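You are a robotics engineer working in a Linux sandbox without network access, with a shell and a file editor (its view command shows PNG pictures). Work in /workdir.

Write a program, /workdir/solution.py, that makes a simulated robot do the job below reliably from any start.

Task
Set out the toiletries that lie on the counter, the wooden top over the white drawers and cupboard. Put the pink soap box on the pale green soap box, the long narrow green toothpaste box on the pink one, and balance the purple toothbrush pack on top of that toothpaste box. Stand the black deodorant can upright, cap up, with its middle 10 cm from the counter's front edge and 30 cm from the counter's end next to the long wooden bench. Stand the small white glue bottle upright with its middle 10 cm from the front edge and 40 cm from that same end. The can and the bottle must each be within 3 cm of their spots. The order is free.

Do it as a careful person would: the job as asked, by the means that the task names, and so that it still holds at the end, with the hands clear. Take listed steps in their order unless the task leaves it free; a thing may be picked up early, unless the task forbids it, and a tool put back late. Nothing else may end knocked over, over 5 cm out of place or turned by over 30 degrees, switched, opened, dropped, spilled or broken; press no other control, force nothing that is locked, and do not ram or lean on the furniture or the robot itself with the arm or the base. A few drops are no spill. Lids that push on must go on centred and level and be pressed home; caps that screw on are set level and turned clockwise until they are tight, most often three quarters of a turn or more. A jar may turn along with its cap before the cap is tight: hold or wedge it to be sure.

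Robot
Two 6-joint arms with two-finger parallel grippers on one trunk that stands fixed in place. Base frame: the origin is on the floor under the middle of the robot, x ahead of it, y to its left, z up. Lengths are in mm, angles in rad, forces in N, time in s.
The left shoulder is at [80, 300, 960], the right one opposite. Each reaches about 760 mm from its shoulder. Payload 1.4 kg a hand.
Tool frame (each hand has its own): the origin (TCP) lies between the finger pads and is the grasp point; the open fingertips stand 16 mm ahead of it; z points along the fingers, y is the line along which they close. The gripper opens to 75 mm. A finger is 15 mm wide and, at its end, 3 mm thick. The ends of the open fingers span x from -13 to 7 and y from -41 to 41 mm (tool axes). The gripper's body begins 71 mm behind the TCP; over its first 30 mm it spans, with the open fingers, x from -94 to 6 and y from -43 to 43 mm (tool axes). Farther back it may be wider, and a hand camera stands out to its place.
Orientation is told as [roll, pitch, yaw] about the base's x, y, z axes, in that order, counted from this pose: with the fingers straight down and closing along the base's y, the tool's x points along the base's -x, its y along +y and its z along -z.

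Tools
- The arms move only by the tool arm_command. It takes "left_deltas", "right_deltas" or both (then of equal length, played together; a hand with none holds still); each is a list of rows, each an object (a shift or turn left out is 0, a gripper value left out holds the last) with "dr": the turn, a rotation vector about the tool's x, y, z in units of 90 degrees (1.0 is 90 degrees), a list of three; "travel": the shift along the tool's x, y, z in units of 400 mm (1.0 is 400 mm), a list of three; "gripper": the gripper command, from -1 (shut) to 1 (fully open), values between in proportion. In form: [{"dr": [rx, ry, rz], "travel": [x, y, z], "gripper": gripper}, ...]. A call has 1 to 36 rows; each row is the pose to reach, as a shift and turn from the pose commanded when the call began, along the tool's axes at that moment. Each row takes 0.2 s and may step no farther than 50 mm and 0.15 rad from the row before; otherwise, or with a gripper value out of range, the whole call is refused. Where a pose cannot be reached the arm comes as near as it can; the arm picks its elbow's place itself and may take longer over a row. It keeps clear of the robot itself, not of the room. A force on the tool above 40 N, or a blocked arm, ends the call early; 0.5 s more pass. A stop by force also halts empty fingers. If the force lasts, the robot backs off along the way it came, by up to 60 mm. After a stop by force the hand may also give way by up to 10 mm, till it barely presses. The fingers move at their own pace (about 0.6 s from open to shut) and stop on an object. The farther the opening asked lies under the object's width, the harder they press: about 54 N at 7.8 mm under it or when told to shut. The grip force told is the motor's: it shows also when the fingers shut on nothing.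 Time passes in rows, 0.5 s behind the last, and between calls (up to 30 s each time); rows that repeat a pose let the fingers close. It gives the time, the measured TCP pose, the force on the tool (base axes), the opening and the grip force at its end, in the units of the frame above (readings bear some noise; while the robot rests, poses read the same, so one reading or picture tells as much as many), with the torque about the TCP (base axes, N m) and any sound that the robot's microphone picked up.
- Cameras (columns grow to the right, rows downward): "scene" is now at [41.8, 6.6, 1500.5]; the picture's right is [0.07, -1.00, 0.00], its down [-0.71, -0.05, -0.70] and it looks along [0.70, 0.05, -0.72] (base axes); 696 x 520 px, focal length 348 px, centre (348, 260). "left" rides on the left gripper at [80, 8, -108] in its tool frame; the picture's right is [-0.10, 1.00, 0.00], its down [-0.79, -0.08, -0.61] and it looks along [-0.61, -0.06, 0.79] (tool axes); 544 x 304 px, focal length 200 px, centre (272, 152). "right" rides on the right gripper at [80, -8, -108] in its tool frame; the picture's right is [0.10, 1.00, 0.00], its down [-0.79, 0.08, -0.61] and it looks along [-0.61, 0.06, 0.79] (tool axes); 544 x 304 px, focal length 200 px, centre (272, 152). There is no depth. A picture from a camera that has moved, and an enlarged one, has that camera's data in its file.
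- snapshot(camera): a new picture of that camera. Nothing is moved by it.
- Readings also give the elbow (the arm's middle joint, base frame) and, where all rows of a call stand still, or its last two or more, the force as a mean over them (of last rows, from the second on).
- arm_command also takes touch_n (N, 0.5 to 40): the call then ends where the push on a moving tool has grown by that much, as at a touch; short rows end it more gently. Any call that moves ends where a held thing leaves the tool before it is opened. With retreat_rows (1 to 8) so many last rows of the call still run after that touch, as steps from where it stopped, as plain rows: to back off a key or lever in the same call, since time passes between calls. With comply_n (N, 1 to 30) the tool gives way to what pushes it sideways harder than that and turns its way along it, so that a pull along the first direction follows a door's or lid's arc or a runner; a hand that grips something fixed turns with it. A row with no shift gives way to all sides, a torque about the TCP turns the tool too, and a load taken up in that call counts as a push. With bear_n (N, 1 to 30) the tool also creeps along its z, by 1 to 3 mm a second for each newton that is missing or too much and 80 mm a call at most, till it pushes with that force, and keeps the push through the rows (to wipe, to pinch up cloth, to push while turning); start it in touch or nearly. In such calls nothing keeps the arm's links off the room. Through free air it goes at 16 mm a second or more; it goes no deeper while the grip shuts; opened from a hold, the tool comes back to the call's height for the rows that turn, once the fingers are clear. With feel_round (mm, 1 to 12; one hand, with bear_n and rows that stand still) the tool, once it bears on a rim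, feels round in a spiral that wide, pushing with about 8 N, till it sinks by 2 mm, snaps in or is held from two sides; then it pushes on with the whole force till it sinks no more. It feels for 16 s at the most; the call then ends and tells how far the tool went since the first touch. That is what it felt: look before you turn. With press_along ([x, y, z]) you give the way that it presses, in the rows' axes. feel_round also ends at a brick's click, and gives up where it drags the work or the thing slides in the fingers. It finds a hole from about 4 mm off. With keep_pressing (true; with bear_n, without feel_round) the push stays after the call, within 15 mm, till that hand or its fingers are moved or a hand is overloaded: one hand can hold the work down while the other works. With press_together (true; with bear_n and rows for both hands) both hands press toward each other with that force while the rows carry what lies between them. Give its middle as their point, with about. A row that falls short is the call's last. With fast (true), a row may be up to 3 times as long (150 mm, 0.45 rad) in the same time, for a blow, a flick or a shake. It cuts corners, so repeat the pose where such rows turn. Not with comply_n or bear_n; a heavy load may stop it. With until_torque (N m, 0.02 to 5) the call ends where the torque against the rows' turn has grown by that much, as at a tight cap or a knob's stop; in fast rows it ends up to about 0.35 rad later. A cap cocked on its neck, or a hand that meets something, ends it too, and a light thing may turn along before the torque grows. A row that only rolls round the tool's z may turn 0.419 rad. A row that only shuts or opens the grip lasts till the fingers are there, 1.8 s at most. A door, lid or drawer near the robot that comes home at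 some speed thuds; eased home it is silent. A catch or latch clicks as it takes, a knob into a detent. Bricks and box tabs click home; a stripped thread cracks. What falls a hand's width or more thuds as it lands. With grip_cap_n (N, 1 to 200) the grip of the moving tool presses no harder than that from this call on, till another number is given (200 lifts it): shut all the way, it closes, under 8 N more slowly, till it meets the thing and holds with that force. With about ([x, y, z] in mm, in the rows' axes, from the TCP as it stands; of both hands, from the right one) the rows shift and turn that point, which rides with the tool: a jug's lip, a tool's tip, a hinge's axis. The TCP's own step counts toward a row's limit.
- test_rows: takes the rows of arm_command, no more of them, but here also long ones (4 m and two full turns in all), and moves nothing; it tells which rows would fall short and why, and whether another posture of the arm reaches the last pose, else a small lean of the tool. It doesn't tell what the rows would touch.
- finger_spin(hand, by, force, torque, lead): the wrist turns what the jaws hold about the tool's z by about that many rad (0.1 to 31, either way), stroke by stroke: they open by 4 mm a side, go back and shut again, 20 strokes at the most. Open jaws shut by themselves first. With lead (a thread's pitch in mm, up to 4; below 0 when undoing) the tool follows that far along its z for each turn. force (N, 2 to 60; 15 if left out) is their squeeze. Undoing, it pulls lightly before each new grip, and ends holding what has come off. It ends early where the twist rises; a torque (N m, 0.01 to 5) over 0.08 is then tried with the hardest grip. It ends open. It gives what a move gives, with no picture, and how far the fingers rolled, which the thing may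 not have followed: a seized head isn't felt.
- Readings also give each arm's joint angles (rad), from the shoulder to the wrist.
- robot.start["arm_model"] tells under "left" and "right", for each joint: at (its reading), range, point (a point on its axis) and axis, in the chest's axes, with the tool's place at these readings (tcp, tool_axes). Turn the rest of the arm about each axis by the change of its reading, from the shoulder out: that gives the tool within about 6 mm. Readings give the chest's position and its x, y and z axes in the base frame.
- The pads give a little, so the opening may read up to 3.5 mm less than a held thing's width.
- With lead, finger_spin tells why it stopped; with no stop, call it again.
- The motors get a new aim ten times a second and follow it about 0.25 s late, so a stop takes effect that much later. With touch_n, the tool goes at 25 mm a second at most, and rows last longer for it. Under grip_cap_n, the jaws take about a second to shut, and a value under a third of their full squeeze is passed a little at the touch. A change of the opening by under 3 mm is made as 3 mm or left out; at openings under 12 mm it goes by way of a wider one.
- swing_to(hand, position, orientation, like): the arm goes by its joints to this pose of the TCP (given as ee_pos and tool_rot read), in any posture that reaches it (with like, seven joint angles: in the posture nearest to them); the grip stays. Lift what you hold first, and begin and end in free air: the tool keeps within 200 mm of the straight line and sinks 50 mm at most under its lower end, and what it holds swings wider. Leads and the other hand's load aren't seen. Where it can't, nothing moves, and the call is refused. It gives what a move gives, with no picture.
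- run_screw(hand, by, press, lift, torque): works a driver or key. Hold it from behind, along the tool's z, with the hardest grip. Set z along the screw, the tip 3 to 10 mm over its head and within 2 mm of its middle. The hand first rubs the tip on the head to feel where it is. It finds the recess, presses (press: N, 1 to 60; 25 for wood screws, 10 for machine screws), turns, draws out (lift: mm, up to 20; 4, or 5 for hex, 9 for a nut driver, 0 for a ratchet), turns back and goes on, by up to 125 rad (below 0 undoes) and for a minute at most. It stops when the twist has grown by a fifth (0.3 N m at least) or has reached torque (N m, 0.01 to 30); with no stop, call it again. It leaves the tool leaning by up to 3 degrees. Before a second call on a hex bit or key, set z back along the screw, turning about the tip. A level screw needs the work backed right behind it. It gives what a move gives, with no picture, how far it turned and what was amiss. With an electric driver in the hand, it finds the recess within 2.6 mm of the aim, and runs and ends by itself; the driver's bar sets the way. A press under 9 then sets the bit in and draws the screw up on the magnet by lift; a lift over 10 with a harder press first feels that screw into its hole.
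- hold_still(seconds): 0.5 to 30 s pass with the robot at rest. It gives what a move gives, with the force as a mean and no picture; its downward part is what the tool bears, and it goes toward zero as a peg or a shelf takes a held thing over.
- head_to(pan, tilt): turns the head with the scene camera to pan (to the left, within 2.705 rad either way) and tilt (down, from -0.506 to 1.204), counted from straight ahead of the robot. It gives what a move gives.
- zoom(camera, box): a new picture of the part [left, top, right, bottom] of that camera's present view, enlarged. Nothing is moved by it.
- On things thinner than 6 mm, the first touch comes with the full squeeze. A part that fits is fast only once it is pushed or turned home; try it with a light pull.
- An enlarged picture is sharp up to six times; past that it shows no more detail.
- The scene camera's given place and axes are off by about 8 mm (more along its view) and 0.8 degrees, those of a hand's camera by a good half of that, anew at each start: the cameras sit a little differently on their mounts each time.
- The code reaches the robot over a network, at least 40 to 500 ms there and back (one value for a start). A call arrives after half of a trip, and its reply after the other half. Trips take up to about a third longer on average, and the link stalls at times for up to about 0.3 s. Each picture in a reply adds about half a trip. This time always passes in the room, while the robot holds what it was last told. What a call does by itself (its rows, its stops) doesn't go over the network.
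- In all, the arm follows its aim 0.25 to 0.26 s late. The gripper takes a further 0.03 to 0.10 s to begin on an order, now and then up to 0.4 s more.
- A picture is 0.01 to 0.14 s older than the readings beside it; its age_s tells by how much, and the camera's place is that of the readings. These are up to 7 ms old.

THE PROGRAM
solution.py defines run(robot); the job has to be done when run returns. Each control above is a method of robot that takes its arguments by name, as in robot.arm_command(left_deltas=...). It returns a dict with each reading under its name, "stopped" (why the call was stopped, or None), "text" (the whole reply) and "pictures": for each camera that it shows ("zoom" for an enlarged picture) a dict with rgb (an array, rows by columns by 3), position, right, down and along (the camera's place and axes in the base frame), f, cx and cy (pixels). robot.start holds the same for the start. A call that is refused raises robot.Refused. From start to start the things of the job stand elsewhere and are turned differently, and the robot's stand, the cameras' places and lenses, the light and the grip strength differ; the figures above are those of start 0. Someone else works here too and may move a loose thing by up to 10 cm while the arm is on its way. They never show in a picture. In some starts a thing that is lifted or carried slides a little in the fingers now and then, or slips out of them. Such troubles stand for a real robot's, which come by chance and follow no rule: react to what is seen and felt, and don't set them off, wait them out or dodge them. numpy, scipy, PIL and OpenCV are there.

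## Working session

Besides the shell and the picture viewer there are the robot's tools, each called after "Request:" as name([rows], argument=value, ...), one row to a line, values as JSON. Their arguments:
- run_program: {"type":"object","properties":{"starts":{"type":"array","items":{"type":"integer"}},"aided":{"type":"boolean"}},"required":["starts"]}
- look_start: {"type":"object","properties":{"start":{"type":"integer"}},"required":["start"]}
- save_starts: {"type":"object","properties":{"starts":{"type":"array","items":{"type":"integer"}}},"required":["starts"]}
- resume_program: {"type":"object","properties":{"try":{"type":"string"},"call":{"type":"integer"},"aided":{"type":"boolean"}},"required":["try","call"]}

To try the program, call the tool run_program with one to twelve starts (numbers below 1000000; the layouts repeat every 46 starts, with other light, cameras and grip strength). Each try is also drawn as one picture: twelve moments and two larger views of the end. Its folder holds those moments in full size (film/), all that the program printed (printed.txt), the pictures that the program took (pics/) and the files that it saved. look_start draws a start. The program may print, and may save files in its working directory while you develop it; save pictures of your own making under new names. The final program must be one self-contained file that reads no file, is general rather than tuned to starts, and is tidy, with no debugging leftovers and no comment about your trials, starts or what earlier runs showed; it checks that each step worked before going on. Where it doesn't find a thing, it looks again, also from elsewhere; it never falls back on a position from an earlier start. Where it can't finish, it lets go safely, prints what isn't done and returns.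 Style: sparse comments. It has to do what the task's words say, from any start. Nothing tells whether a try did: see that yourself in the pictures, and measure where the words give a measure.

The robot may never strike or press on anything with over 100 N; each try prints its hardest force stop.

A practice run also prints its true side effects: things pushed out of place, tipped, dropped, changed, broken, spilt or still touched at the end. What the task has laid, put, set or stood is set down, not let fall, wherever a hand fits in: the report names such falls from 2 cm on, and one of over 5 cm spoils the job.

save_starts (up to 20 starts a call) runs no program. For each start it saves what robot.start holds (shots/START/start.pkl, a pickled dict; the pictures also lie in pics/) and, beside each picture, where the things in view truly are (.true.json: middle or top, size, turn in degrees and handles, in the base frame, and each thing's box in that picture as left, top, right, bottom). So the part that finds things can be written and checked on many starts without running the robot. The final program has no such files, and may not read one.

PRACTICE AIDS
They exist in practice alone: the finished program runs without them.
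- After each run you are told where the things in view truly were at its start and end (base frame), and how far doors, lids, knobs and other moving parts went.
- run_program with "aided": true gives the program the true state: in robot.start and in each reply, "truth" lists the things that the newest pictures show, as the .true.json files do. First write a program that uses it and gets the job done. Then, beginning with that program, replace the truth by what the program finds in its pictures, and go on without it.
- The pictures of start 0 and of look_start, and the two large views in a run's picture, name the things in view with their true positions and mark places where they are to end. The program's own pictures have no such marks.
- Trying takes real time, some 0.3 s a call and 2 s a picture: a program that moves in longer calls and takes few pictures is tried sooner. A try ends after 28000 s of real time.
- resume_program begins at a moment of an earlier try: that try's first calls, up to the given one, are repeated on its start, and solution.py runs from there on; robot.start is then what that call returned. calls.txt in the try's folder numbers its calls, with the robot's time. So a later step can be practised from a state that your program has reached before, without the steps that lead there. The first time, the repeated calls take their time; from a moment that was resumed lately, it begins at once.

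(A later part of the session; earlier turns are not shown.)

```bash
cd /workdir && cat src/3_arm.py src/4_plan.py
```

```text
# -------------------------------------------------------------------- arms

UPPER_ARM, FOREARM, BEND, WRIST, TOOL = 264.0, 252.25, 0.2402, 73.9, np.array([44.0, 0, 166.4])
# Joints: swivel, shoulder, elbow, wrist pitch, wrist yaw, roll.
LOWEST = np.array([-2.4, -1.4, 0.45, -1.52, -1.38, -2.03])
HIGHEST = np.array([2.4, 2.0, 2.8, 1.52, 1.38, 2.03])
RESERVE = np.array([0.05, 0.05, 0.17, 0.07, 0.07, 0.07])
PLAY = np.radians([0.25, 0.4, 0.3, 0.42, 0.39, 0.31])
WIDEST = 75.0


class Setback(Exception):
    """A step did not work."""


class GiveUp(Exception):
    """The job cannot be finished."""


def finger_points(opening):
    sections = ((16, -2, 3.5), (4, -13, 7), (-8, -25, 12), (-20, -38, 18), (-32, -58, 25), (-44, -88, 28), (-62, -88, 24))
    return np.array([(x, opening / 2 + y, z) for z, back, thickness in sections
                     for x in np.linspace(7, back, 2 + int((7 - back) / 22)) for y in (0 if z > -10 else 3, thickness)])


def hand_points(opening):
    """Balls (x, y, z, radius) that mark out the gripper and its camera, in the tool's axes."""
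    finger = finger_points(opening)
    hard = np.concatenate([finger, finger * [1, -1, 1], np.stack(combos(np.linspace(6, -92, 5), np.linspace(-44, 44, 7), -64), 1),
                           np.stack(combos((6, -92), (-44, 0, 44), -82), 1)])
    balls = [(-44, 0, -100, 30), (-44, 0, -130, 30), (-44, 0, -160, 30), (-78, 0, -92, 16), (86, 0, -117, 20)]
    return np.concatenate([np.pad(hard, ((0, 0), (0, 1))), balls, [(x, 0, -118, 7) for x in (0, 22, 44, 66)]])


def gap(points, radii, solids):
    """The least distance of each set of balls from the solids."""
    least = np.full(points.shape[:-2], 60.0)
    for solid in solids:
        near = norm(points - solid.p) < norm(solid.half) + radii + 60
        distance = np.full(near.shape, 200.0)
        distance[near] = solid.distance(points[near])
        least = np.minimum(least, (distance - radii).min(-1))
    return least


class Fingers(Thing):
    """The outline that the open fingers show to their own camera."""

    def __init__(self):
        super().__init__("fingers", (0, 0, 0))
        self.p, self.R = np.zeros(3), np.eye(3)

    def edges(self, eye):
        outline = np.array([[-45, 3.1, -27.8], [-20, 0.9, -1.2], [-2, 0, 13.8], [6.5, 0.9, 15.8], [6.8, 3.8, 15.6],
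                            [7, 5.4, 6], [7, 8.7, -12], [7, 15.9, -29.3]]) + [0, WIDEST / 2, 0]
        return self.placed(np.concatenate([polyline(outline), polyline(outline * [1, -1, 1])]))


class Arm:
    """'offset' leads from the tool's pose as read to its pose in the map; 'held' is a thing in the tool's axes."""

    def __init__(self, robot, name):
        self.robot, self.name, self.reading = robot, name, robot.start
        self.side = 1.0 if name == "left" else -1.0
        self.base = np.array([60, 300 * self.side, 960.0])
        self.parked = np.array([1.15 * self.side, -0.35, 1.75, 1.2, 0, 0])
        self.offset, self.lead, self.caution = np.zeros(6), np.zeros(6), 1.0
        self.looked_from = self.mount = self.held = None

    def read(self):
        angles = self.reading[self.name + "_tool_rot"]
        return Pose(np.array(self.reading[self.name + "_ee_pos"], float), Rotation.from_euler("xyz", angles).as_matrix() @ DOWN)

    def opening(self):
        return self.reading[self.name + "_gripper_width"]

    def holds(self):
        """Whether something is between the fingers. A grip that has gone slack is shut again first."""
        if self.reading[self.name + "_gripper_force"] < 3:
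            self.grip(0)
        return self.opening() > 8

    def mapped(self, read):
        return Pose(read.p + self.offset[:3], turn(self.offset[3:]) @ read.R)

    def unmapped(self, pose):
        return Pose(pose.p - self.offset[:3], turn(-self.offset[3:]) @ pose.R)

    def pose(self):
        return self.mapped(self.read())

    def joints(self, pose):
        pose = self.unmapped(pose)
        wrist = pose.p - pose.R @ TOOL - self.base
        swivel = np.arctan2(wrist[..., 1], wrist[..., 0])
        M = rz(-swivel) @ pose.R
        pitch = np.arctan2(M[..., 0, 2], M[..., 2, 2]) % (2 * np.pi)
        out, up = norm(wrist[..., :2]) - 20 - WRIST * np.sin(pitch), wrist[..., 2] - WRIST * np.cos(pitch)
        bend = np.arccos(np.clip((out ** 2 + up ** 2 - UPPER_ARM ** 2 - FOREARM ** 2) / (2 * UPPER_ARM * FOREARM), -1, 1))
        shoulder = np.arctan2(out, up) - np.arctan2(FOREARM * np.sin(bend), UPPER_ARM + FOREARM * np.cos(bend))
        return np.stack([swivel, shoulder, bend + BEND, pitch - shoulder - bend - BEND,
                         -np.arcsin(np.clip(M[..., 1, 2], -1, 1)), np.arctan2(M[..., 1, 0], M[..., 1, 1])], -1)

    def links(self, q):
        """Shoulder, elbow, wrist pitch and wrist yaw joint, and the axes of the link that ends in the last."""
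        swivel, pitch = rz(q[..., 0]), q[..., 1:4].sum(-1)
        shoulder = self.base + 20 * swivel[..., 0]
        elbow = shoulder + UPPER_ARM * (swivel @ ry(q[..., 1]))[..., 2]
        wrist = elbow + FOREARM * (swivel @ ry(q[..., 1] + q[..., 2] - BEND))[..., 2]
        axes = swivel @ ry(pitch)
        return shoulder, elbow, wrist, wrist + WRIST * axes[..., 2], axes

    def tool(self, q):
        *_, yaw_joint, axes = self.links(q)
        R = axes @ rx(q[..., 4]) @ rz(q[..., 5])
        return self.mapped(Pose(yaw_joint + R @ TOOL, R))

    def strain(self, pose, reserve=1.0):
        """How awkward the pose is for the arm; infinite where it is out of reach."""
        q = self.joints(pose)
        slack = np.minimum(q - LOWEST, HIGHEST - q) - reserve * RESERVE
        cost = np.exp(-np.maximum(slack, 0) / 0.15).sum(-1) + q ** 2 @ [0.3, 0, 0, 0, 0.3, 0.1]
        return np.where(slack.min(-1) > 0, cost, np.inf)

    def balls(self, pose, opening, held=None):
        """Middles and radii of balls that mark out the arm, its hand and what that holds."""
        shoulder, elbow, wrist, yaw_joint, axes = self.links(self.joints(pose))
        arm = np.stack([shoulder + (elbow - shoulder) * t for t in (0.5, 0.75, 1)]
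                       + [elbow + (wrist - elbow) * t for t in (0.2, 0.4, 0.6, 0.8, 1)]
                       + [(wrist + yaw_joint) / 2] + [yaw_joint - axes[..., 0] * d for d in (55, 80, -40)], -2)
        hand = hand_points(opening)
        if held:
            hand = np.concatenate([hand, np.pad(held.placed(held.skin()), ((0, 0), (0, 1)))])
        points = np.concatenate([pose.placed(hand[:, :3]), arm + self.offset[:3]], -2)
        return points, np.append(hand[:, 3], [42, 45, 52, 48, 42, 42, 42, 45, 45, 36, 36, 28])

    def clearance(self, pose, solids, opening, held=None):
        return gap(*self.balls(pose, opening, held), solids)

    def command(self, rows, **options):
        self.reading = self.robot.arm_command(**{self.name + "_deltas": rows}, **options)
        return self.reading["stopped"]

    def follow(self, path):
        """Runs through these joint angles. Friction makes a joint trail its aim, so the aim leads it."""
        for part in np.array_split(path, 1 + len(path) // 17):
            q = self.joints(self.pose())
            aims, part = [q + self.lead], [(q + part[0]) / 2, *part]
            for change, goal in zip(np.diff([q, *part], axis=0), part):
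                play = PLAY * [1, norm((self.links(goal)[2] - self.base)[:2]) / 270, 1, 1, 1, 1]
                self.lead = np.clip(self.lead + 4 * change, -play, play)
                aims.append(goal + self.lead)
            poses = self.unmapped(self.tool(np.array(aims)))
            steps = poses.pick(0).inverse() * poses.pick(slice(1, None))
            stopped = self.command([{"travel": (p / 400).tolist(), "dr": (turn_of(R) / (np.pi / 2)).tolist()}
                                    for p, R in zip(*steps)])
            self.lead = np.clip(aims[-1] - self.joints(self.pose()), -play, play)
            if stopped:
                raise Setback(stopped)
            if self.miss(self.tool(part[-1])) > 30:
                raise Setback(f"the {self.name} arm fell short")

    def miss(self, goal):
        return norm(self.pose().p - goal.p) + 40 * norm(turn_of(self.pose().R.T @ goal.R))

    def glide(self, goal, step=7, within=None):
        """Goes straight to the pose; with a tolerance, it makes up for what the soft joints leave over."""
        for _ in range(3 if within else 1):
            if within and self.miss(goal) < within:
                break
            start = self.pose()
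            swing = turn_of(goal.R @ start.R.T)
            t = np.linspace(0, 1, 2 + int(max(norm(goal.p - start.p) / step, norm(swing) / 0.08)))[1:, None]
            self.follow(self.joints(Pose(start.p + t * (goal.p - start.p), turn(t * swing) @ start.R)))

    def touch_down(self):
        """Creeps down until what the hand holds bears on something; False if it doesn't within some centimetres."""
        height = np.inf
        for _ in range(4):
            stopped = self.command([{}] * 6, bear_n=1.5, press_along=(-UP @ self.pose().R).tolist())
            if stopped:
                raise Setback(stopped)
            before, height = height, self.pose().p[2]
            if before - height < 3:
                return True
        return False

    def sweep(self, stations, step):
        """Joint angles along straight legs through the stations, at most a step of the tool apart."""
        stations, path = np.array(stations), []
        for a, b in zip(stations, stations[1:]):
            poses = self.tool(np.linspace(a, b, 21))
            widest = max(norm(np.diff(poses.p, axis=0)).max(), 300 * norm(turn_of(poses.R[1:] @ inv(poses.R[:-1]))).max())
            path.append(np.linspace(a, b, 2 + int(20 * widest / step))[1:])
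        return np.concatenate(path)

    def route(self, goal, solids):
        start, lift = self.joints(self.pose()), np.array([0, -1.0, 0, 0, 0, 0])
        first, last = self.clearance(self.tool(np.array([start, goal])), solids, self.opening(), self.held) - 2
        ways = [[]] + [way for u in (0.1, 0.2, 0.35, 0.55)
                       for way in ([(start + goal) / 2 + u * lift], [start + u * lift, goal + u * lift])]
        for spread in np.linspace(0.05, 0.4, 80):
            vias = np.array([start, goal]) + RANDOM.uniform(0, 0.6, (2, 1)) * lift + RANDOM.normal(0, spread, (2, 6))
            ways.append(np.clip(vias, LOWEST + RESERVE, HIGHEST - RESERVE))
        for vias in ways:
            poses = self.tool(self.sweep([start, *vias, goal], 12))
            steps = np.arange(len(poses.p))
            needed = np.minimum(22, np.minimum(first + 1.5 * steps, last + 1.5 * steps[::-1]))
            if (self.clearance(poses, solids, self.opening(), self.held) > needed).all():
                return [start, *vias, goal]
        raise Setback(f"the {self.name} arm has no free way")

    def travel(self, goal, solids):
        self.follow(self.sweep(self.route(goal, solids), 26))

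    def grip(self, opening, **options):
        self.command([{"gripper": 2 * opening / WIDEST - 1}] * 2, **options)

    def view(self):
        """What the hand's camera sees past the fingers, in the tool's axes."""
        view = View(self.robot.snapshot(camera=self.name)["pictures"][self.name])
        view.pose = self.mount
        finger = finger_points(self.opening())
        for part in (finger, finger * [1, -1, 1], CORNERS * [50, 44, 13] + [-43, 0, -69]):
            view.cover(part, 3)
        return view

    def find_mount(self):
        """Measures the camera's place on the hand by the open fingers."""
        pictures = [self.robot.snapshot(camera=self.name)["pictures"][self.name],
                    self.robot.zoom(camera=self.name, box=[181, 90, 363, 192])["pictures"]["zoom"]]
        views = [View(picture) for picture in pictures]
        self.mount = self.read().inverse() * views[0].pose
        for view, scale, stages in zip(views, (1.0, 0.3), ([(16, 1500), (4, 0)], [(6, 100), (4, 0)])):
            view.pose = self.mount
            spread = scale * np.array([4, 4, 4, 0.006, 0.006, 0.006])
            view.pose = align(view, [Fingers()], [], self.mount.p, spread, stages)[0].inverse() * self.mount
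            if view.support(Fingers())[0] > 0.5:
                self.mount = view.pose


# ---------------------------------------------------------------- planning

Grasps = namedtuple("Grasps", "pick grip cost")
Goals = namedtuple("Goals", "pose cost")
Plan = namedtuple("Plan", "arm pick goal cost")
Shove = namedtuple("Shove", "thing contact normal stroke outcome")
HOVER = 60.0


def way_out(pose):
    """The way by which the open fingers come and go."""
    direction = 0.6 * UP - pose.R[..., 2]
    return unit(direction - pose.R[..., 1] * (direction * pose.R[..., 1]).sum(-1)[..., None])


def backed_off(pose, distance=HOVER):
    return pose.shifted(distance * way_out(pose))


def grip_width(thing):
    return 2 * thing.parts[1][1][1] if isinstance(thing, Pack) else 2 * thing.footing()[1][1]


def opening_for(thing):
    return min(WIDEST, grip_width(thing) + 30)


def tip_depth(R, opening):
    """How far the lowest corner of the fingertips lies under the TCP."""
    tips = np.stack(combos((-2, 7), (-opening / 2 - 3.5, opening / 2 + 3.5), 16), 1)
    return -(R[..., 2, :] @ tips.T).min(-1)


def grasps(thing, count=5000):
    """Random grasps: the tool as it picks the thing, and in the thing's axes once the jaws have squared it."""
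    heading, (length, _, height) = thing.footing()
    bottom, top = thing.heights()
    heading = heading + np.pi * RANDOM.integers(0, 2, count)
    reaching = RANDOM.random(count) < (0.4 if isinstance(thing, Pack) else 0.1)
    tilt = np.where(reaching, RANDOM.uniform(-0.9, -0.78, count), RANDOM.uniform(-1, 1, count))
    lean = RANDOM.uniform(-0.3, 0.3, count) * RANDOM.choice([0, 0.5, 1], count)
    offset = np.where(reaching, -RANDOM.power(1.5, count), RANDOM.uniform(-1, 1, count))
    offset *= 14 if isinstance(thing, Bottle) else 0.8 * length - 10
    cost = np.abs(lean) / 0.06 + (lean / 0.15) ** 2 + (offset / (0.3 * length)) ** 2 + 0.5 * tilt ** 2
    level = thing.p[2] - 4 + RANDOM.uniform(0, 1, count) * max(height - 25, 0)
    if isinstance(thing, Bottle) and height > length:
        askew = RANDOM.uniform(-np.pi / 2, np.pi / 2, count)
        heading, tilt, lean, offset = heading + askew, 1.4 * tilt, 0 * lean, 0 * offset
        cost = np.sin(askew) ** 2 * (2 if thing.symmetry else 0)
        level = bottom + 2 * thing.parts[0][1][2] * RANDOM.uniform(0.45, 0.65, count)
    square, R = rz(heading) @ ry(tilt) @ DOWN, rz(heading) @ rx(lean) @ ry(tilt) @ DOWN
    p = thing.p + offset[:, None] * rz(heading)[..., 0]
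    p[:, 2] = np.maximum(level, bottom + tip_depth(R, opening_for(thing)) + (4 if isinstance(thing, Pack) else 6))
    p[:, :2] -= 5 * R[:, :2, 2]
    bite = top - p[:, 2] + tip_depth(square, 0) - grip_width(thing) / 2 * np.abs(lean)
    cost = np.where(bite > min(0.55 * (top - bottom), 32), cost, np.inf)
    squared = Pose(thing.p + apply(square @ inv(R), p - thing.p), square)
    return Grasps(Pose(p, R), thing.pose().inverse() * squared, cost)


def ease(arm, pose, opening, reserve=1.0, loaded=False):
    """The cost of working at the poses, by the joints and the height over the counter alone."""
    before, reserve = pose.shifted(UP * 0.75 * HOVER) if loaded else pose, reserve * arm.caution
    cost = np.maximum(arm.strain(pose, reserve), arm.strain(before, reserve)) + 0.3 * arm.strain(backed_off(pose), reserve)
    ok = np.isfinite(cost)
    hand = hand_points(opening)
    heights = pose.p[ok, 2:] + pose.R[ok, 2] @ hand[:, :3].T - hand[:, 3] - TOP
    spare = ((heights + 2) / (4 + 0.05 * norm(hand[:, :3] - UP * 16))).min(-1)
    cost[ok] += np.where(spare > reserve, 2 * np.exp(2 - 2 * np.maximum(spare, 1)), np.inf)
    return cost


def crowding(arm, pose, opening, solids, reserve=1.0):
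    """The cost of the nearness of other things at the poses and on the way out."""
    room = np.min([arm.clearance(backed_off(pose, d), solids, opening) - 0.08 * d for d in (0, HOVER / 2, HOVER)], 0)
    return np.where(room > 1 + 2 * reserve, 8 * np.exp(-np.maximum(room, 0) / 8), np.inf)


def hand_gap(pose, opening, thing):
    hand = hand_points(opening)
    return gap(pose.placed(hand[:, :3]), hand[:, 3], thing.solids())


def cheapest(cost, extra, batch=150, batches=10):
    """The index with the least cost plus extra(indices), which is slow and never negative; None if there is none."""
    order = np.argsort(cost)[:np.isfinite(cost).sum()]
    if len(order) > batch * batches:
        order = order[np.unique(np.geomspace(batch, batch + len(order) - 1, batch * batches).round().astype(int)) - batch]
    best, least = None, np.inf
    for start in range(0, len(order), batch):
        indices = order[start:start + batch]
        if cost[indices[0]] + 0.3 > least:
            break
        total = cost[indices] + extra(indices)
        if total.min() < least:
            best, least = indices[total.argmin()], total.min()
    return best, least


def least_costly(plans):
    return min(filter(None, plans), key=lambda plan: plan.cost, default=None)


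def plan_move(arm, thing, goals, solids):
    """The best grasp with which the arm can bring the thing to one of the goals, or None."""
    options, opening = grasps(thing), opening_for(thing)
    pick_cost = options.cost + ease(arm, options.pick, opening)
    usable = np.flatnonzero(np.isfinite(pick_cost))[:800]
    g, k = combos(usable, np.flatnonzero(np.isfinite(goals.cost)))
    if len(g) > 40000:
        g, k = RANDOM.permutation(np.stack([g, k], 1))[:40000].T
    place = goals.pose.pick(k) * options.grip.pick(g)

    def extra(i):
        pick = options.pick.pick(g[i])
        cost = crowding(arm, pick, opening, solids) + crowding(arm, place.pick(i), opening, solids)
        return np.where(hand_gap(pick, opening, thing) > 1, cost, np.inf)

    best, cost = cheapest(pick_cost[g] + goals.cost[k] + ease(arm, place, opening, loaded=True), extra)
    return None if best is None else Plan(arm, options.pick.pick(g[best]), goals.pose.pick(k[best]), cost)


def plan_place(arm, goals, solids):
    """The best of the goals for what the arm holds, or None."""
    opening = min(WIDEST, arm.opening() + 30)
    for reserve, lift in ((0.7, 0), (0.3, 0), (0.1, 0), (0.1, 6), (0.1, 12)):
        poses = goals.pose.shifted(UP * lift)
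        place = poses * arm.held.pose().inverse()
        best, _ = cheapest(goals.cost + ease(arm, place, opening, reserve, loaded=True),
                           lambda i: crowding(arm, place.pick(i), opening, solids, reserve))
        if best is not None:
            return poses.pick(best)
    return None


def solids_of(things):
    return [solid for thing in things for solid in thing.solids()]


def free_goals(thing, pose, cost, others, least=5):
    room = gap(pose.placed(thing.skin()), 0.0, solids_of(others))
    return Goals(pose, np.where(room > least, cost + 3 * np.exp(-np.maximum(room - least, 0) / 8), np.inf))


def stack_goals(thing, support, others):
    """On the middle of the support, best in line with it."""
    askew, rest = np.arange(48) * np.pi / 24, thing.rest()
    p = thing.resting(support.p, rest, support.heights()[1]).p
    pose = Pose(np.tile(p, (len(askew), 1)), rz(support.footing()[0] + askew) @ rest)
    cost = (8 if isinstance(thing, Pack) else 4) * np.abs(np.sin(askew))
    return free_goals(thing, pose, cost, [other for other in others if other.heights()[1] > support.heights()[1] + 1], 1)


def spot_goals(thing, spot, others):
    shifts = np.concatenate([np.zeros((1, 3)), lathe([(0, 9), (0, 17)])[::3]])
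    i, yaw = combos(np.arange(len(shifts)), np.arange(36) * np.pi / 18)
    p = thing.resting(spot, np.eye(3), TOP).p + shifts[i]
    return free_goals(thing, Pose(p, rz(yaw)), (norm(shifts[i]) / 4) ** 2, others)


def spare_goals(thing, rest, counter, others, count=400):
    """Free places on the counter's front half, the nearer to the thing the better."""
    places = counter.grid(10, inset=70).reshape(-1, 3)
    places = RANDOM.permutation(places[places[:, 0] < counter.p[0] - 40])[:count]
    p = places + UP * (thing.resting((0, 0), rest, TOP).p[2] - TOP)
    pose = Pose(p, rz(RANDOM.uniform(-np.pi, np.pi, count)) @ rest)
    room = gap(pose.placed(thing.skin()), 0.0, solids_of(others))
    return Goals(pose, np.where(room > 25, norm(p - thing.p) / 200 + (60 - room) / 12, np.inf))


def nearby_goals(goal):
    shifts = np.concatenate([np.zeros((1, 3)), lathe([(0, 12)])[::4]])
    i, yaw = combos(np.arange(len(shifts)), np.linspace(-0.2, 0.2, 5))
    return Goals(Pose(goal.p + shifts[i], rz(yaw) @ goal.R), norm(shifts[i]) / 6 + 10 * np.abs(yaw))


def outlook(arms, thing, goals, solids):
    """A quick estimate of the cost of a move to the goals, as a function of where the thing lies."""
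    options, opening, tables = grasps(thing, 2000), opening_for(thing), []
    grips = np.flatnonzero(np.isfinite(options.cost))
    k = np.argsort(goals.cost)[:min(32, np.isfinite(goals.cost).sum())]
    for arm in arms if len(k) else []:
        place = goals.pose.pick(k[None]) * options.grip.pick(grips[:, None])
        cost = goals.cost[k] + ease(arm, place, opening, loaded=True)
        g = np.flatnonzero(np.isfinite(cost.min(1)))[:400]
        cost = options.cost[grips[g]] + cost[g].min(1) + crowding(arm, place.pick((g, cost[g].argmin(1))), opening, solids)
        tables.append((arm, thing.pose().inverse() * options.pick.pick(grips[g]), cost))

    def effort(at):
        costs = [np.inf]
        for arm, picks, cost in tables:
            picks = at.pose() * picks
            costs.append(cheapest(cost + ease(arm, picks, opening), lambda i: crowding(arm, picks.pick(i), opening, solids), 25, 2)[1])
        return min(costs)

    return effort


def shoves(thing, counter, solids):
    """Ways to slide the thing with the shut fingertips against one of its sides."""
    heading, (length, width, _) = thing.footing()
    axis, options = rz(heading)[:, 0], []
    for side, along, distance in product(range(4), (-0.7, -0.55, -0.3, 1e-3, 0.3, 0.55, 0.7), (45, 80, 120, 160)):
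        normal = rz(heading + side * np.pi / 2)[:, 0]
        if side % 2:
            contact = thing.p + normal * (grip_width(thing) / 2 + 3) + along * length * axis
            pivot = thing.p - axis * 0.46 * length / along
            angle = distance / (np.cross(UP, contact - pivot) @ -normal)
            if abs(angle) < 0.9:
                options.append((contact, normal, [twist(np.append(np.zeros(3), UP * angle * t), pivot) for t in (0, 0.3, 0.6, 1)]))
        elif abs(along) < 0.1:
            options.append((thing.p + normal * length, normal, [Pose(-normal * distance * t, np.eye(3)) for t in (0, 0.3, 0.6, 1)]))
    for contact, normal, motions in options:
        stages = [thing.at(*(motion * thing)) for motion in motions]
        room = gap(np.array([stage.placed(thing.skin()) for stage in stages]), 0.0, solids)
        if room.min() >= min(10, room[0] - 1) and counter.from_middle(stages[-1].p) < 0.85:
            yield Shove(thing, contact, normal, motions[-1].placed(contact[None])[0] - contact, stages[-1])


def plan_shove(arms, shove, solids, count=3000):
    """The best pose of a hand at the start of the shove, or None."""
    thing, stroke, plans = shove.thing, shove.stroke - 8 * shove.normal, []
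    for arm in arms:
        bearing = np.arctan2(*(shove.contact - arm.base)[1::-1]) + RANDOM.normal(0, 0.25, count)
        pitch, shallow = RANDOM.uniform(0, 1.2, count), RANDOM.choice([0, 0, 0.25, 0.5], count)
        R = rz(bearing) @ ry(-pitch) @ DOWN @ rz(RANDOM.uniform(-1.9, 1.9, count))
        sink = (1.25 - shallow) * thing.footing()[1][2]
        slope = R[:, :, 2] @ shove.normal / -R[:, 2, 2] + RANDOM.uniform(0, 0.8, count)
        touch = Pose(shove.contact + (4 + sink * np.maximum(slope, 0))[:, None] * shove.normal - apply(R, [2.5, 0, 16]), R)
        touch.p[:, 2] = thing.heights()[1] - sink + tip_depth(R, 0)
        cost = ease(arm, touch, 0, 0.5) + ease(arm, touch.shifted(stroke), 0, 0.5) / 2 + 2 * pitch ** 2 + 8 * shallow

        def extra(i):
            way = Pose(touch.p[i] + np.linspace(0, 1, 6)[:, None, None] * stroke, R[i] + np.zeros((6, 1, 1, 1)))
            room = np.where(hand_gap(touch.pick(i), 0, thing) > -1, arm.clearance(way, solids, 0).min(0), 0)
            return np.where(room > 10, crowding(arm, touch.pick(i), 0, solids) + 8 * np.exp(-np.abs(room) / 15), np.inf)

        best, least = cheapest(cost, extra, 25, 4)
        plans.append(None if best is None else Plan(arm, touch.pick(best), touch.pick(best).shifted(stroke), least))
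    return least_costly(plans)


def search_shoves(arms, thing, counter, solids, effort):
    """The cheapest series of shoves after which the effort is finite: its whole cost, first shove and that one's plan."""
    def guess(at):
        axis = rz(at.footing()[0])[:, 0]
        reach = min(norm(at.p - arm.base) - 150 * abs(axis @ unit(at.p - arm.base)) for arm in arms)
        return 22 + max(reach - 400, 0) / 12 + (60 - gap(at.placed(at.skin()), 0.0, solids)) / 12

    def expand(at, spent, first):
        for shove in shoves(at, counter, solids):
            rest = effort(shove.outcome)
            heappush(heap, (spent + 8 + min(rest, guess(shove.outcome)), next(serial), spent, rest, shove, None, first))

    heap, serial, expanded = [], count_up(), 0
    expand(thing, 0, None)
    for _ in range(250):
        if not heap:
            break
        total, _, spent, rest, shove, plan, first = heappop(heap)
        if plan is None:
            plan = plan_shove(arms, shove, solids)
            if plan:
                heappush(heap, (total + plan.cost - 4, next(serial), spent + 4 + plan.cost, rest, shove, plan, first or (shove, plan)))
        elif rest < np.inf:
            return (spent + rest, *first)
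        elif expanded < 5:
            expanded += 1
            expand(shove.outcome, spent, first)
    return np.inf, None, None


def squared(held):
    """The thing in the tool's axes once the jaws have turned and pushed it square between them."""
    R = held.R
    if held.symmetry or abs(R[1, 2]) < 0.5:
        axis = np.abs(R[1]).argmax() if held.symmetry else None
        across = R[:, axis] * np.sign(R[1, axis]) if held.symmetry else unit([0, 1, 0] - R[:, 2] * R[1, 2])
        if type(held) is not Bottle or across[1] > 0.9:
            R = Rotation.align_vectors([[0, 1, 0]], [across])[0].as_matrix() @ R
    return held.at(held.p * [1, 0, 1], R)
```

```bash
cd /workdir && cat src/5_job.py
```

```text
# ----------------------------------------------------------------- the job

# What each thing goes on, or how far it stands from the front edge and from the end at the bench.
TARGETS = {"can": (100, 300), "glue": (100, 400), "pink": "green", "paste": "pink", "pack": "paste"}
WORDS = {"pink": "pink soap box", "green": "green soap box", "paste": "toothpaste box", "pack": "toothbrush pack",
         "can": "deodorant can", "glue": "glue bottle"}
SQUEEZE = {"pink": 20, "paste": 20, "pack": 15, "can": 40, "glue": 15}
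HEAD_AIMS = ((0.15, 0.85), (0.0, 0.75), (0.35, 0.95), (-0.2, 0.9))
ROOM = [Solid(UP * (TOP - 500), np.eye(3), np.array([2000, 2000, 500.0])),
        Solid(UP * 1300, np.eye(3), np.array([130, 130, 400.0]), True)]
HARD = 14.0
ROUNDS = 40


class Job:
    def __init__(self, robot):
        self.robot = robot
        self.arms = [Arm(robot, "left"), Arm(robot, "right")]
        self.models, self.things = make_things(), {}
        self.counter = self.head = self.witness = None
        self.tries = Tally()

    def others(self, *names):
        return [thing for thing in self.things.values() if thing.name not in names]

    def solids(self):
        return ROOM + solids_of(self.others())

    def note(self, name, thing):
        self.things.pop(name, None)
        if thing:
            self.things[name] = thing

    def carrier(self):
        return next((arm for arm in self.arms if arm.held), None)

    def bare(self, name):
        return not any(map(self.things[name].carries, self.others(name)))

    def missing(self):
        held = [arm.held.name for arm in self.arms if arm.held]
        return [thing for name, thing in self.models.items() if name not in self.things and name not in held]

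    # Seeing

    def close_up(self, points, margin):
        uv = self.head.project(points)
        half = min(((uv.max(0) - uv.min(0) + 2 * margin) / self.head.size).max(), 1.0) * self.head.size / 2
        middle = np.clip((uv.max(0) + uv.min(0)) / 2, half, self.head.size - half)
        box = np.concatenate([middle - half, middle + half]).round().astype(int).tolist()
        view = View(self.robot.zoom(camera="scene", box=box)["pictures"]["zoom"])
        view.pose = self.head.pose
        for arm in self.arms:
            view.cover_balls(*arm.balls(arm.pose(), arm.opening(), arm.held))
        return view

    def counter_view(self):
        return self.close_up(self.counter.placed(CORNERS * self.counter.half), 14)

    def aim_head(self, pan, tilt):
        """Finds the counter from this pose of the head, and ties the head's camera to it."""
        self.robot.head_to(pan=pan, tilt=tilt)
        head = View(self.robot.snapshot(camera="scene")["pictures"]["scene"])
        known, self.head, self.counter = self.counter, head, find_counter(head)[0]
        view = self.counter_view()
        counter, fix = find_counter(view)
        view.pose = fix * view.pose
        found = view.support(counter)[0] > 0.75
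        self.counter = known or (counter if found else None)
        if found:
            head.pose = self.counter.pose() * counter.pose().inverse() * view.pose
        return found

    def find_view(self, aims):
        if not any(self.aim_head(*aim) for aim in aims):
            raise GiveUp("the counter was not found")

    def inspect(self, thing):
        """The thing's pose from an enlarged picture."""
        view, others = self.close_up(thing.placed(CORNERS * thing.half), 25), self.others(thing.name)
        guesses = [thing]
        if thing.name == "glue" and thing.R[2, 2] > 0.5:
            guesses += [thing.at(thing.p, rz(yaw) @ thing.R) for yaw in np.arange(1, 6) * np.pi / 6]
        fitted = [refit(view, guess, others, 4, 3 / thing.half[:2].max(), 18) for guess in guesses]
        thing = max(fitted, key=lambda guess: view.support(guess, others)[0])
        return cap_first(view, thing, others) if thing.name == "can" else thing

    def recheck(self, view, thing):
        """The thing's pose by the head's view, or None if it has gone."""
        name, others = thing.name, self.others(thing.name)
        hidden = view.support(thing, others)[1] < 12
        if hidden and not thing.doubted:
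            return thing
        seen = refit(view, thing, others, 4, 4 / thing.half.max(), 8)
        value = rating(view, seen, others)
        if thing.doubted or (value < 0.6 and name not in BYSTANDERS):
            rival = find_things(view, self.counter, [thing], others, self.witness).get(name)
            bar = value * agreement(self.witness, seen, others) + (-0.05 if thing.doubted else 0.1)
            if rival and rating(view, rival, others) * agreement(self.witness, rival, others) > max(bar, 0.3):
                return self.inspect(rival)
        if hidden and self.carrier():
            return (self.witness and self.search(self.witness, name)) or thing.at(*thing.pose())
        if value < 0.25:
            return None
        if value > rating(view, thing, others) + 0.1 and name not in BYSTANDERS:
            return self.inspect(seen)
        return thing.at(*(thing if type(thing) is Bottle and norm(seen.p - thing.p) < 6 else seen).pose())

    def survey(self):
        """Checks the map against the head's picture, and looks for what has left its place."""
        view = self.counter_view()
        view.classify(self.counter)
        for name, thing in sorted(self.things.items(), key=lambda item: -item[1].p[2]):
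            if thing.doubted or not self.carrier():
                self.note(name, self.recheck(view, thing))
        for name, thing in sorted(self.things.items(), key=lambda item: item[1].p[2]):
            if not any(base.carries(thing) for base in [self.counter, *self.others(name)]):
                del self.things[name]
        found = find_things(view, self.counter, self.missing(), self.others(), self.witness)
        self.things.update(found)
        self.things.update({name: self.inspect(thing) for name, thing in found.items() if name not in BYSTANDERS})
        self.witness = None

    def search(self, view, name):
        """The thing, if a hand's view shows it clearly."""
        view.classify(self.counter)
        found = find_things(view, self.counter, [self.models[name]], self.others(name)).get(name)
        return found if found and rating(view, found, self.others(name)) > 0.45 else None

    def lost(self):
        return [thing.name for thing in self.missing() if thing.name not in BYSTANDERS]

    def scout(self):
        """Looks for lost things with the head turned another way, then with the hands' cameras."""
        self.find_view(RANDOM.permutation(HEAD_AIMS).tolist())
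        self.survey()
        for arm, swivel in product(self.arms, (0.1, -0.35, -0.8)):
            if self.lost():
                with suppress(Setback):
                    arm.travel(np.array([swivel * arm.side, 0.05, 1.2, 1.4, 0, 0]), self.solids())
                    view = self.look(arm)
                    for name in self.lost():
                        self.note(name, self.search(view, name))
                self.withdraw(arm)

    def find_held(self, arm, view):
        """Follows the held thing's slide in the fingers."""
        if not arm.holds():
            raise Setback(f"the {WORDS[arm.held.name]} slipped out")
        arm.held = refit_held(view, arm.held)
        for hull in arm.held.hulls:
            view.cover(arm.held.placed(hull), 3)

    def locate(self, arm, view, doubt, skipped):
        """Fits the hand's view to the map: a score, the hand's pose, and the things that don't fit, the worst first."""
        hand, marks = arm.pose(), [self.counter, *self.others(*BYSTANDERS, *skipped)]
        view.pose = hand * arm.mount
        spread = doubt * np.array([8, 8, 6, 0.04, 0.04, 0.04])
        stages = [(int(6 + 28 * doubt), int(3000 * doubt)), (8, 200), (4, 0)]
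        hand = align(view, marks, self.others(*[mark.name for mark in marks]), hand.p, spread, stages)[0].inverse() * hand
        view.pose = hand * arm.mount
        fits = {mark.name: view.support(mark, self.others()) for mark in [self.counter, *self.others(*BYSTANDERS)]}
        misfits = {name: count * (0.8 - share) for name, (share, count) in fits.items() if name != "counter"}
        score = sum(max(count * (share - 0.6), -30 if name == "counter" else -3) for name, (share, count) in fits.items())
        return score - 2 * doubt, hand, sorted((name for name in misfits if misfits[name] > 4), key=misfits.get, reverse=True)

    def look(self, arm):
        """Measures where the hand is in the map, and returns its view there."""
        view, q = arm.view(), arm.joints(arm.pose())
        if arm.held:
            self.find_held(arm, view)
        fits = []
        for doubt in (1.5 if arm.looked_from is None else min(1.0, 0.15 + norm(q - arm.looked_from) / 2), 1.8):
            fits.append(self.locate(arm, view, doubt, []))
            if fits[-1][2]:
                fits.append(self.locate(arm, view, doubt, fits[-1][2][:1]))
            score, hand, amiss = max(fits, key=lambda fit: fit[0])
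            if score > 28 or (score > 5 and not amiss):
                break
        view.pose = hand * arm.mount
        if score > 0:
            arm.offset, arm.looked_from = np.append(hand.p - arm.read().p, turn_of(hand.R @ arm.read().R.T)), q
        for name in amiss:
            if self.bare(name) and view.support(self.things[name], self.others())[1] >= 25:
                self.track(view, name, insist=False)
        if score <= 0:
            raise Setback("the hand's camera does not bear the map out")
        return view

    def track(self, view, name, insist=True):
        """The thing as the hand sees it now."""
        thing, others = self.things[name], self.others(name)
        seen = refit(view, thing, others, 3, 2 / thing.half.max(), 10)
        share, count = view.support(seen, others)
        if count >= 12 and share >= 0.55:
            self.things[name] = seen
        elif count >= 12 and (insist or self.tries["doubted", name] < 2):
            thing.doubted, self.witness = True, view
            self.tries["doubted", name] += 1
            raise Setback(f"the {WORDS[name]} is not where it was seen")
        return self.things[name]

    # Moving

    def withdraw(self, arm):
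        """Parks an empty hand; one that holds something stays over the counter."""
        if arm.held and not arm.holds():
            fallen, arm.held = arm.held.at(*(arm.pose() * arm.held)), None
            self.things[fallen.name] = fallen.resting(fallen.p, fallen.R, TOP)
            self.things[fallen.name].doubted = True
        if not arm.held and norm(arm.joints(arm.pose()) - arm.parked) > 0.2:
            if arm.clearance(arm.pose(), self.solids(), arm.opening()) < 12:
                arm.glide(backed_off(arm.pose(), 45))
            arm.travel(arm.parked, self.solids())

    def approach(self, arm, name, pose, opening, last_look):
        """Brings the hand over the pose, which goes with the thing, and returns the pose as last seen."""
        relative = self.things[name].pose().inverse() * pose
        arm.grip(opening, grip_cap_n=SQUEEZE[name])
        arm.travel(arm.joints(backed_off(pose)), self.solids())
        for _ in range(4):
            pose = self.track(self.look(arm), name).pose() * relative
            both = Pose(pose.p[None], pose.R[None])
            if not np.isfinite(ease(arm, both, opening, 0) + crowding(arm, both, opening, solids_of(self.others(name)), 0)):
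                raise Setback(f"the {WORDS[name]} cannot be reached that way")
            waiting = backed_off(pose, last_look)
            if norm(arm.pose().p - waiting.p) < 4:
                break
            arm.glide(waiting, within=2.5)
        return pose

    def fetch(self, name, plan):
        arm, thing = plan.arm, self.things[name]
        flat = isinstance(thing, Pack)
        pose = self.approach(arm, name, plan.pick, opening_for(thing), 26 if flat else 38).shifted(UP * 5 * flat)
        arm.glide(pose, within=2.2)
        if min(arm.miss(pose), arm.miss(pose.shifted(-UP * 5))) > 7:
            raise Setback(f"the fingers do not get round the {WORDS[name]}")
        thing = self.track(self.look(arm), name)
        if flat:
            # The fingers narrow above the card, so that they take the blister and not the card's edges.
            arm.grip(28)
            arm.glide(arm.pose().shifted(UP * (pose.p[2] - 5 - arm.pose().p[2])), within=2.2)
        arm.grip(0)
        if not -7 < arm.opening() - grip_width(thing) < (13 if thing.name == "glue" else 8):
            arm.grip(opening_for(thing))
            raise Setback(f"the grip on the {WORDS[name]} is wrong")
        arm.held = squared(thing.at(*(arm.pose().inverse() * self.things.pop(name))))
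        arm.glide(backed_off(arm.pose()), step=10)
        self.find_held(arm, arm.view())

    def lower(self, arm, pose, firm):
        """Lowers the held thing: by feel onto the firm counter, by sight onto the stack, which a push might tip."""
        if firm:
            if not arm.touch_down() or arm.pose().p[2] > pose.p[2] + 22:
                return False
            arm.offset[2] += pose.p[2] - arm.pose().p[2]
            return True
        for _ in range(3):
            arm.glide(pose.shifted(-UP * 2.5), step=5)
            if arm.pose().p[2] < pose.p[2] + 2:
                break
        return arm.pose().p[2] < pose.p[2] + 8

    def set_down(self, arm, goals, base):
        """Sets the held thing down at one of the goals, which go with the base; False if none is in reach."""
        name, relative, chosen = arm.held.name, base.pose().inverse() * goals.pose, None
        for _ in range(8):
            if chosen is None:
                goal = plan_place(arm, Goals(base.pose() * relative, goals.cost), solids_of(self.others()))
                if goal is None:
                    return False
                chosen = base.pose().inverse() * goal
                arm.travel(arm.joints((goal * arm.held.pose().inverse()).shifted(UP * 0.75 * HOVER)), self.solids())
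            view = self.look(arm)
            base = base if base is self.counter else self.track(view, base.name, insist=self.counter.carries(base))
            goal = base.pose() * chosen
            pose = goal * arm.held.pose().inverse()
            if not np.isfinite(ease(arm, Pose(pose.p[None], pose.R[None]), arm.opening(), 0)):
                chosen = None
            elif arm.miss(pose.shifted(UP * 16)) < 5:
                break
            else:
                arm.glide(pose.shifted(UP * 16), within=2.5)
        else:
            raise Setback(f"the {WORDS[name]} does not come to rest over its place")
        if not self.lower(arm, pose, base is self.counter) or not arm.holds():
            raise Setback(f"the {WORDS[name]} has not come down on its place")
        left = arm.pose() * arm.held
        self.things[name], arm.held = arm.held.resting(left.p, goal.R, base.heights()[1]), None
        arm.grip(opening_for(self.things[name]))
        arm.glide(backed_off(arm.pose()), step=10)
        return True

    def shove(self, shove, plan):
        arm, name = plan.arm, shove.thing.name
        arm.glide(self.approach(arm, name, plan.pick, 0, 28), within=3)
        self.things[name], shove.outcome.doubted = shove.outcome, True
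        arm.glide(arm.pose().shifted(plan.goal.p - plan.pick.p))
        arm.glide(arm.pose().shifted(UP * 45 - 6 * unit(shove.stroke)))

    # Deciding

    def done(self, name):
        thing, target = self.things.get(name), TARGETS.get(name)
        if thing is None or target is None:
            return thing is not None
        if isinstance(target, str):
            return self.done(target) and self.things[target].carries(thing) and self.things[target].from_middle(thing.p) < 0.55
        return thing.R[2, 2] > 0.9 and norm((thing.p - self.counter.spot(*target))[:2]) < 24

    def undone(self):
        return [name for name in TARGETS if not self.done(name)]

    def ready(self, name):
        return not isinstance(TARGETS[name], str) or self.done(TARGETS[name])

    def imagine(self, thing):
        other = copy.copy(self)
        other.things = {**self.things, thing.name: thing}
        return other

    def when_due(self, name):
        """The scene as it will be once what goes under the thing has been stacked."""
        if self.ready(name):
            return self
        scene = self.when_due(TARGETS[name])
        under = scene.things[TARGETS[name]]
        plan = scene.best_move(under)
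        return scene.imagine(under.at(*(plan.goal if plan else scene.goals(under).pose.pick(0))))

    def goals(self, thing):
        target, others = TARGETS[thing.name], self.others(thing.name)
        if isinstance(target, str):
            return stack_goals(thing, self.things[target], others)
        return spot_goals(thing, self.counter.spot(*target), others)

    def spares(self, thing, rest):
        """Places that keep clear of the other things and of the spots."""
        reserved = [self.models[name].resting(self.counter.spot(*target), np.eye(3), TOP)
                    for name, target in TARGETS.items() if not isinstance(target, str) and name != thing.name]
        return spare_goals(thing, rest, self.counter, self.others(thing.name) + reserved)

    def best_move(self, thing, goals=None):
        others = self.others(thing.name)
        if any(map(thing.carries, others)):
            return None
        goals = goals or self.goals(thing)
        return least_costly(plan_move(arm, thing, goals, solids_of(others)) for arm in self.arms)

    def outlook(self, thing, goals=None):
        return outlook(self.arms, thing, goals or self.goals(thing), solids_of(self.others(thing.name)))

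    def good_spares(self, thing, onward):
        """Spare places, rated also by the cost of going on from them."""
        goals = self.spares(thing, thing.rest())
        best = np.argsort(goals.cost)[:min(80, np.isfinite(goals.cost).sum())]
        return Goals(goals.pose.pick(best), goals.cost[best] + [onward(thing.at(*goals.pose.pick(i))) for i in best])

    def detour(self, thing, onward):
        """The cheapest way to make the thing handy: its whole cost, and its first step (a shove, or None for a move) with a plan."""
        others = self.others(thing.name)
        if any(map(thing.carries, others)):
            return np.inf, None, None
        spares = self.good_spares(thing, onward)
        plan = self.best_move(thing, spares)
        ways = [(4 + plan.cost, None, plan) if plan else (np.inf, None, None)]
        if not thing.footing()[1].argmax() and self.counter.carries(thing):
            aside = self.outlook(thing, spares)
            ways.append(search_shoves(self.arms, thing, self.counter, solids_of(others), lambda at: min(onward(at), 4 + aside(at))))
        return min(ways, key=lambda way: way[0])

    # Acting

    def deliver(self, arm):
        thing = arm.held.at(*(arm.pose() * arm.held))
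        self.tries["deliver"] += 1
        if not (self.ready(thing.name) and self.tries["deliver"] <= 3
                and self.set_down(arm, self.goals(thing), self.things.get(TARGETS[thing.name], self.counter))):
            self.set_aside(arm)

    def set_aside(self, arm):
        thing = arm.held.at(*(arm.pose() * arm.held))
        if not any(self.set_down(arm, self.spares(thing, rest), self.counter) for rest in [thing.rest(), *thing.rests]):
            raise Setback(f"there is no place for the {WORDS[thing.name]}")

    def bring(self, name):
        plan = self.best_move(self.things[name])
        if plan:
            self.tries["deliver"] = 0
            self.fetch(name, plan)
            self.deliver(plan.arm)
        return bool(plan)

    def restage(self, name, plan):
        self.tries["deliver"] = 3
        self.fetch(name, plan)
        if not self.set_down(plan.arm, nearby_goals(plan.goal), self.counter):
            self.set_aside(plan.arm)

    def make_handy(self, name):
        """Moves a thing that will be hard to bring from where it lies; False if that needn't or can't be done now."""
        thing, later = self.things[name], self.when_due(name)
        direct = later.best_move(thing)
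        if (direct and (direct.cost < HARD or self.tries["moved", name])) or self.tries["moved", name] >= 7:
            return False
        onward = later.outlook(thing)
        cost, shove, plan = self.detour(thing, onward)
        if direct and cost > 1.5 * direct.cost:
            return False
        if later is not self and cost > 25 and not self.tries["idle"] and later.detour(thing, onward)[0] < cost - 5:
            return False
        if plan is None:
            return not direct and self.clear_way(name)
        self.tries["moved", name] += 1
        self.shove(shove, plan) if shove else self.restage(name, plan)
        return True

    def clear_way(self, name):
        """Sets aside one of the job's things that keeps this one from being moved."""
        thing = self.things[name]
        for other in sorted(self.others(name, "green", *BYSTANDERS), key=lambda other: norm(other.p - thing.p))[:3]:
            if self.tries["cleared", other.name] >= 2 or (self.done(other.name) and not self.tries["idle"]):
                continue
            spares = self.spares(other, other.rest())
            if self.known(other.name):
                spares = self.good_spares(other, self.when_due(other.name).outlook(other) if not self.done(other.name) else lambda at: 0)
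            near = np.maximum(300 - norm(spares.pose.p - thing.p), 0) / 20
            plan = self.best_move(other, Goals(spares.pose, spares.cost + near))
            if plan:
                scene = self.imagine(other.at(*plan.goal))
                later = scene.when_due(name)
                if later.best_move(thing) or scene.detour(thing, later.outlook(thing))[2]:
                    self.tries["cleared", other.name] += 1
                    self.restage(other.name, plan)
                    return True
        return False

    def known(self, name):
        return all(part in self.things for part in [name, *self.under(name)])

    def under(self, name):
        target = TARGETS.get(name)
        return [target, *self.under(target)] if isinstance(target, str) else []

    def advance(self):
        """Takes the next step; False if there is none."""
        if self.carrier():
            self.deliver(self.carrier())
            return True
        if self.lost() and self.tries["scout", len(self.lost())] < 2:
            self.tries["scout", len(self.lost())] += 1
            self.scout()
        loose = [name for name in self.undone() if self.known(name)]
        return (any(self.bring(name) for name in loose if not self.under(name)) or any(map(self.make_handy, loose))
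                or any(self.bring(name) for name in loose if self.under(name) and self.ready(name)))

    def prepare(self):
        for arm in self.arms:
            hand = arm.pose()
            if hand.p[2] < TOP + 100:
                arm.glide(hand.shifted([-10, 0, TOP + 115 - hand.p[2]]), step=25)
            arm.travel(arm.parked, ROOM)
            arm.grip(WIDEST)
            arm.find_mount()
        self.find_view(HEAD_AIMS)

    def work(self):
        for _ in range(ROUNDS):
            try:
                if self.counter is None:
                    self.prepare()
                for arm in self.arms:
                    self.withdraw(arm)
                    arm.caution = 0.6 ** self.tries["idle"]
                self.survey()
                if not self.undone():
                    return
                self.tries["idle"] = 0 if self.advance() else self.tries["idle"] + 1
                if self.tries["idle"] > 2:
                    raise GiveUp("there is no way forward")
            except (Setback, self.robot.Refused) as setback:
                print("Trying again:", setback)
        raise GiveUp("too many steps went wrong")

    def let_go(self):
        for arm in self.arms:
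            with suppress(Setback, self.robot.Refused):
                if arm.held and arm.holds():
                    self.set_aside(arm)
            with suppress(Setback, self.robot.Refused):
                if arm.held and arm.holds():
                    arm.glide(arm.pose().shifted(UP * (TOP - arm.held.at(*(arm.pose() * arm.held)).heights()[0])), step=5)
            with suppress(Setback, self.robot.Refused):
                arm.grip(WIDEST)
                arm.held = None
                self.withdraw(arm)


def run(robot):
    job = Job(robot)
    try:
        job.work()
        print("All toiletries are set out.")
    except GiveUp as reason:
        job.let_go()
        print(f"Stopped, as {reason}. Not in place:", ", ".join(WORDS[name] for name in job.undone()))
```

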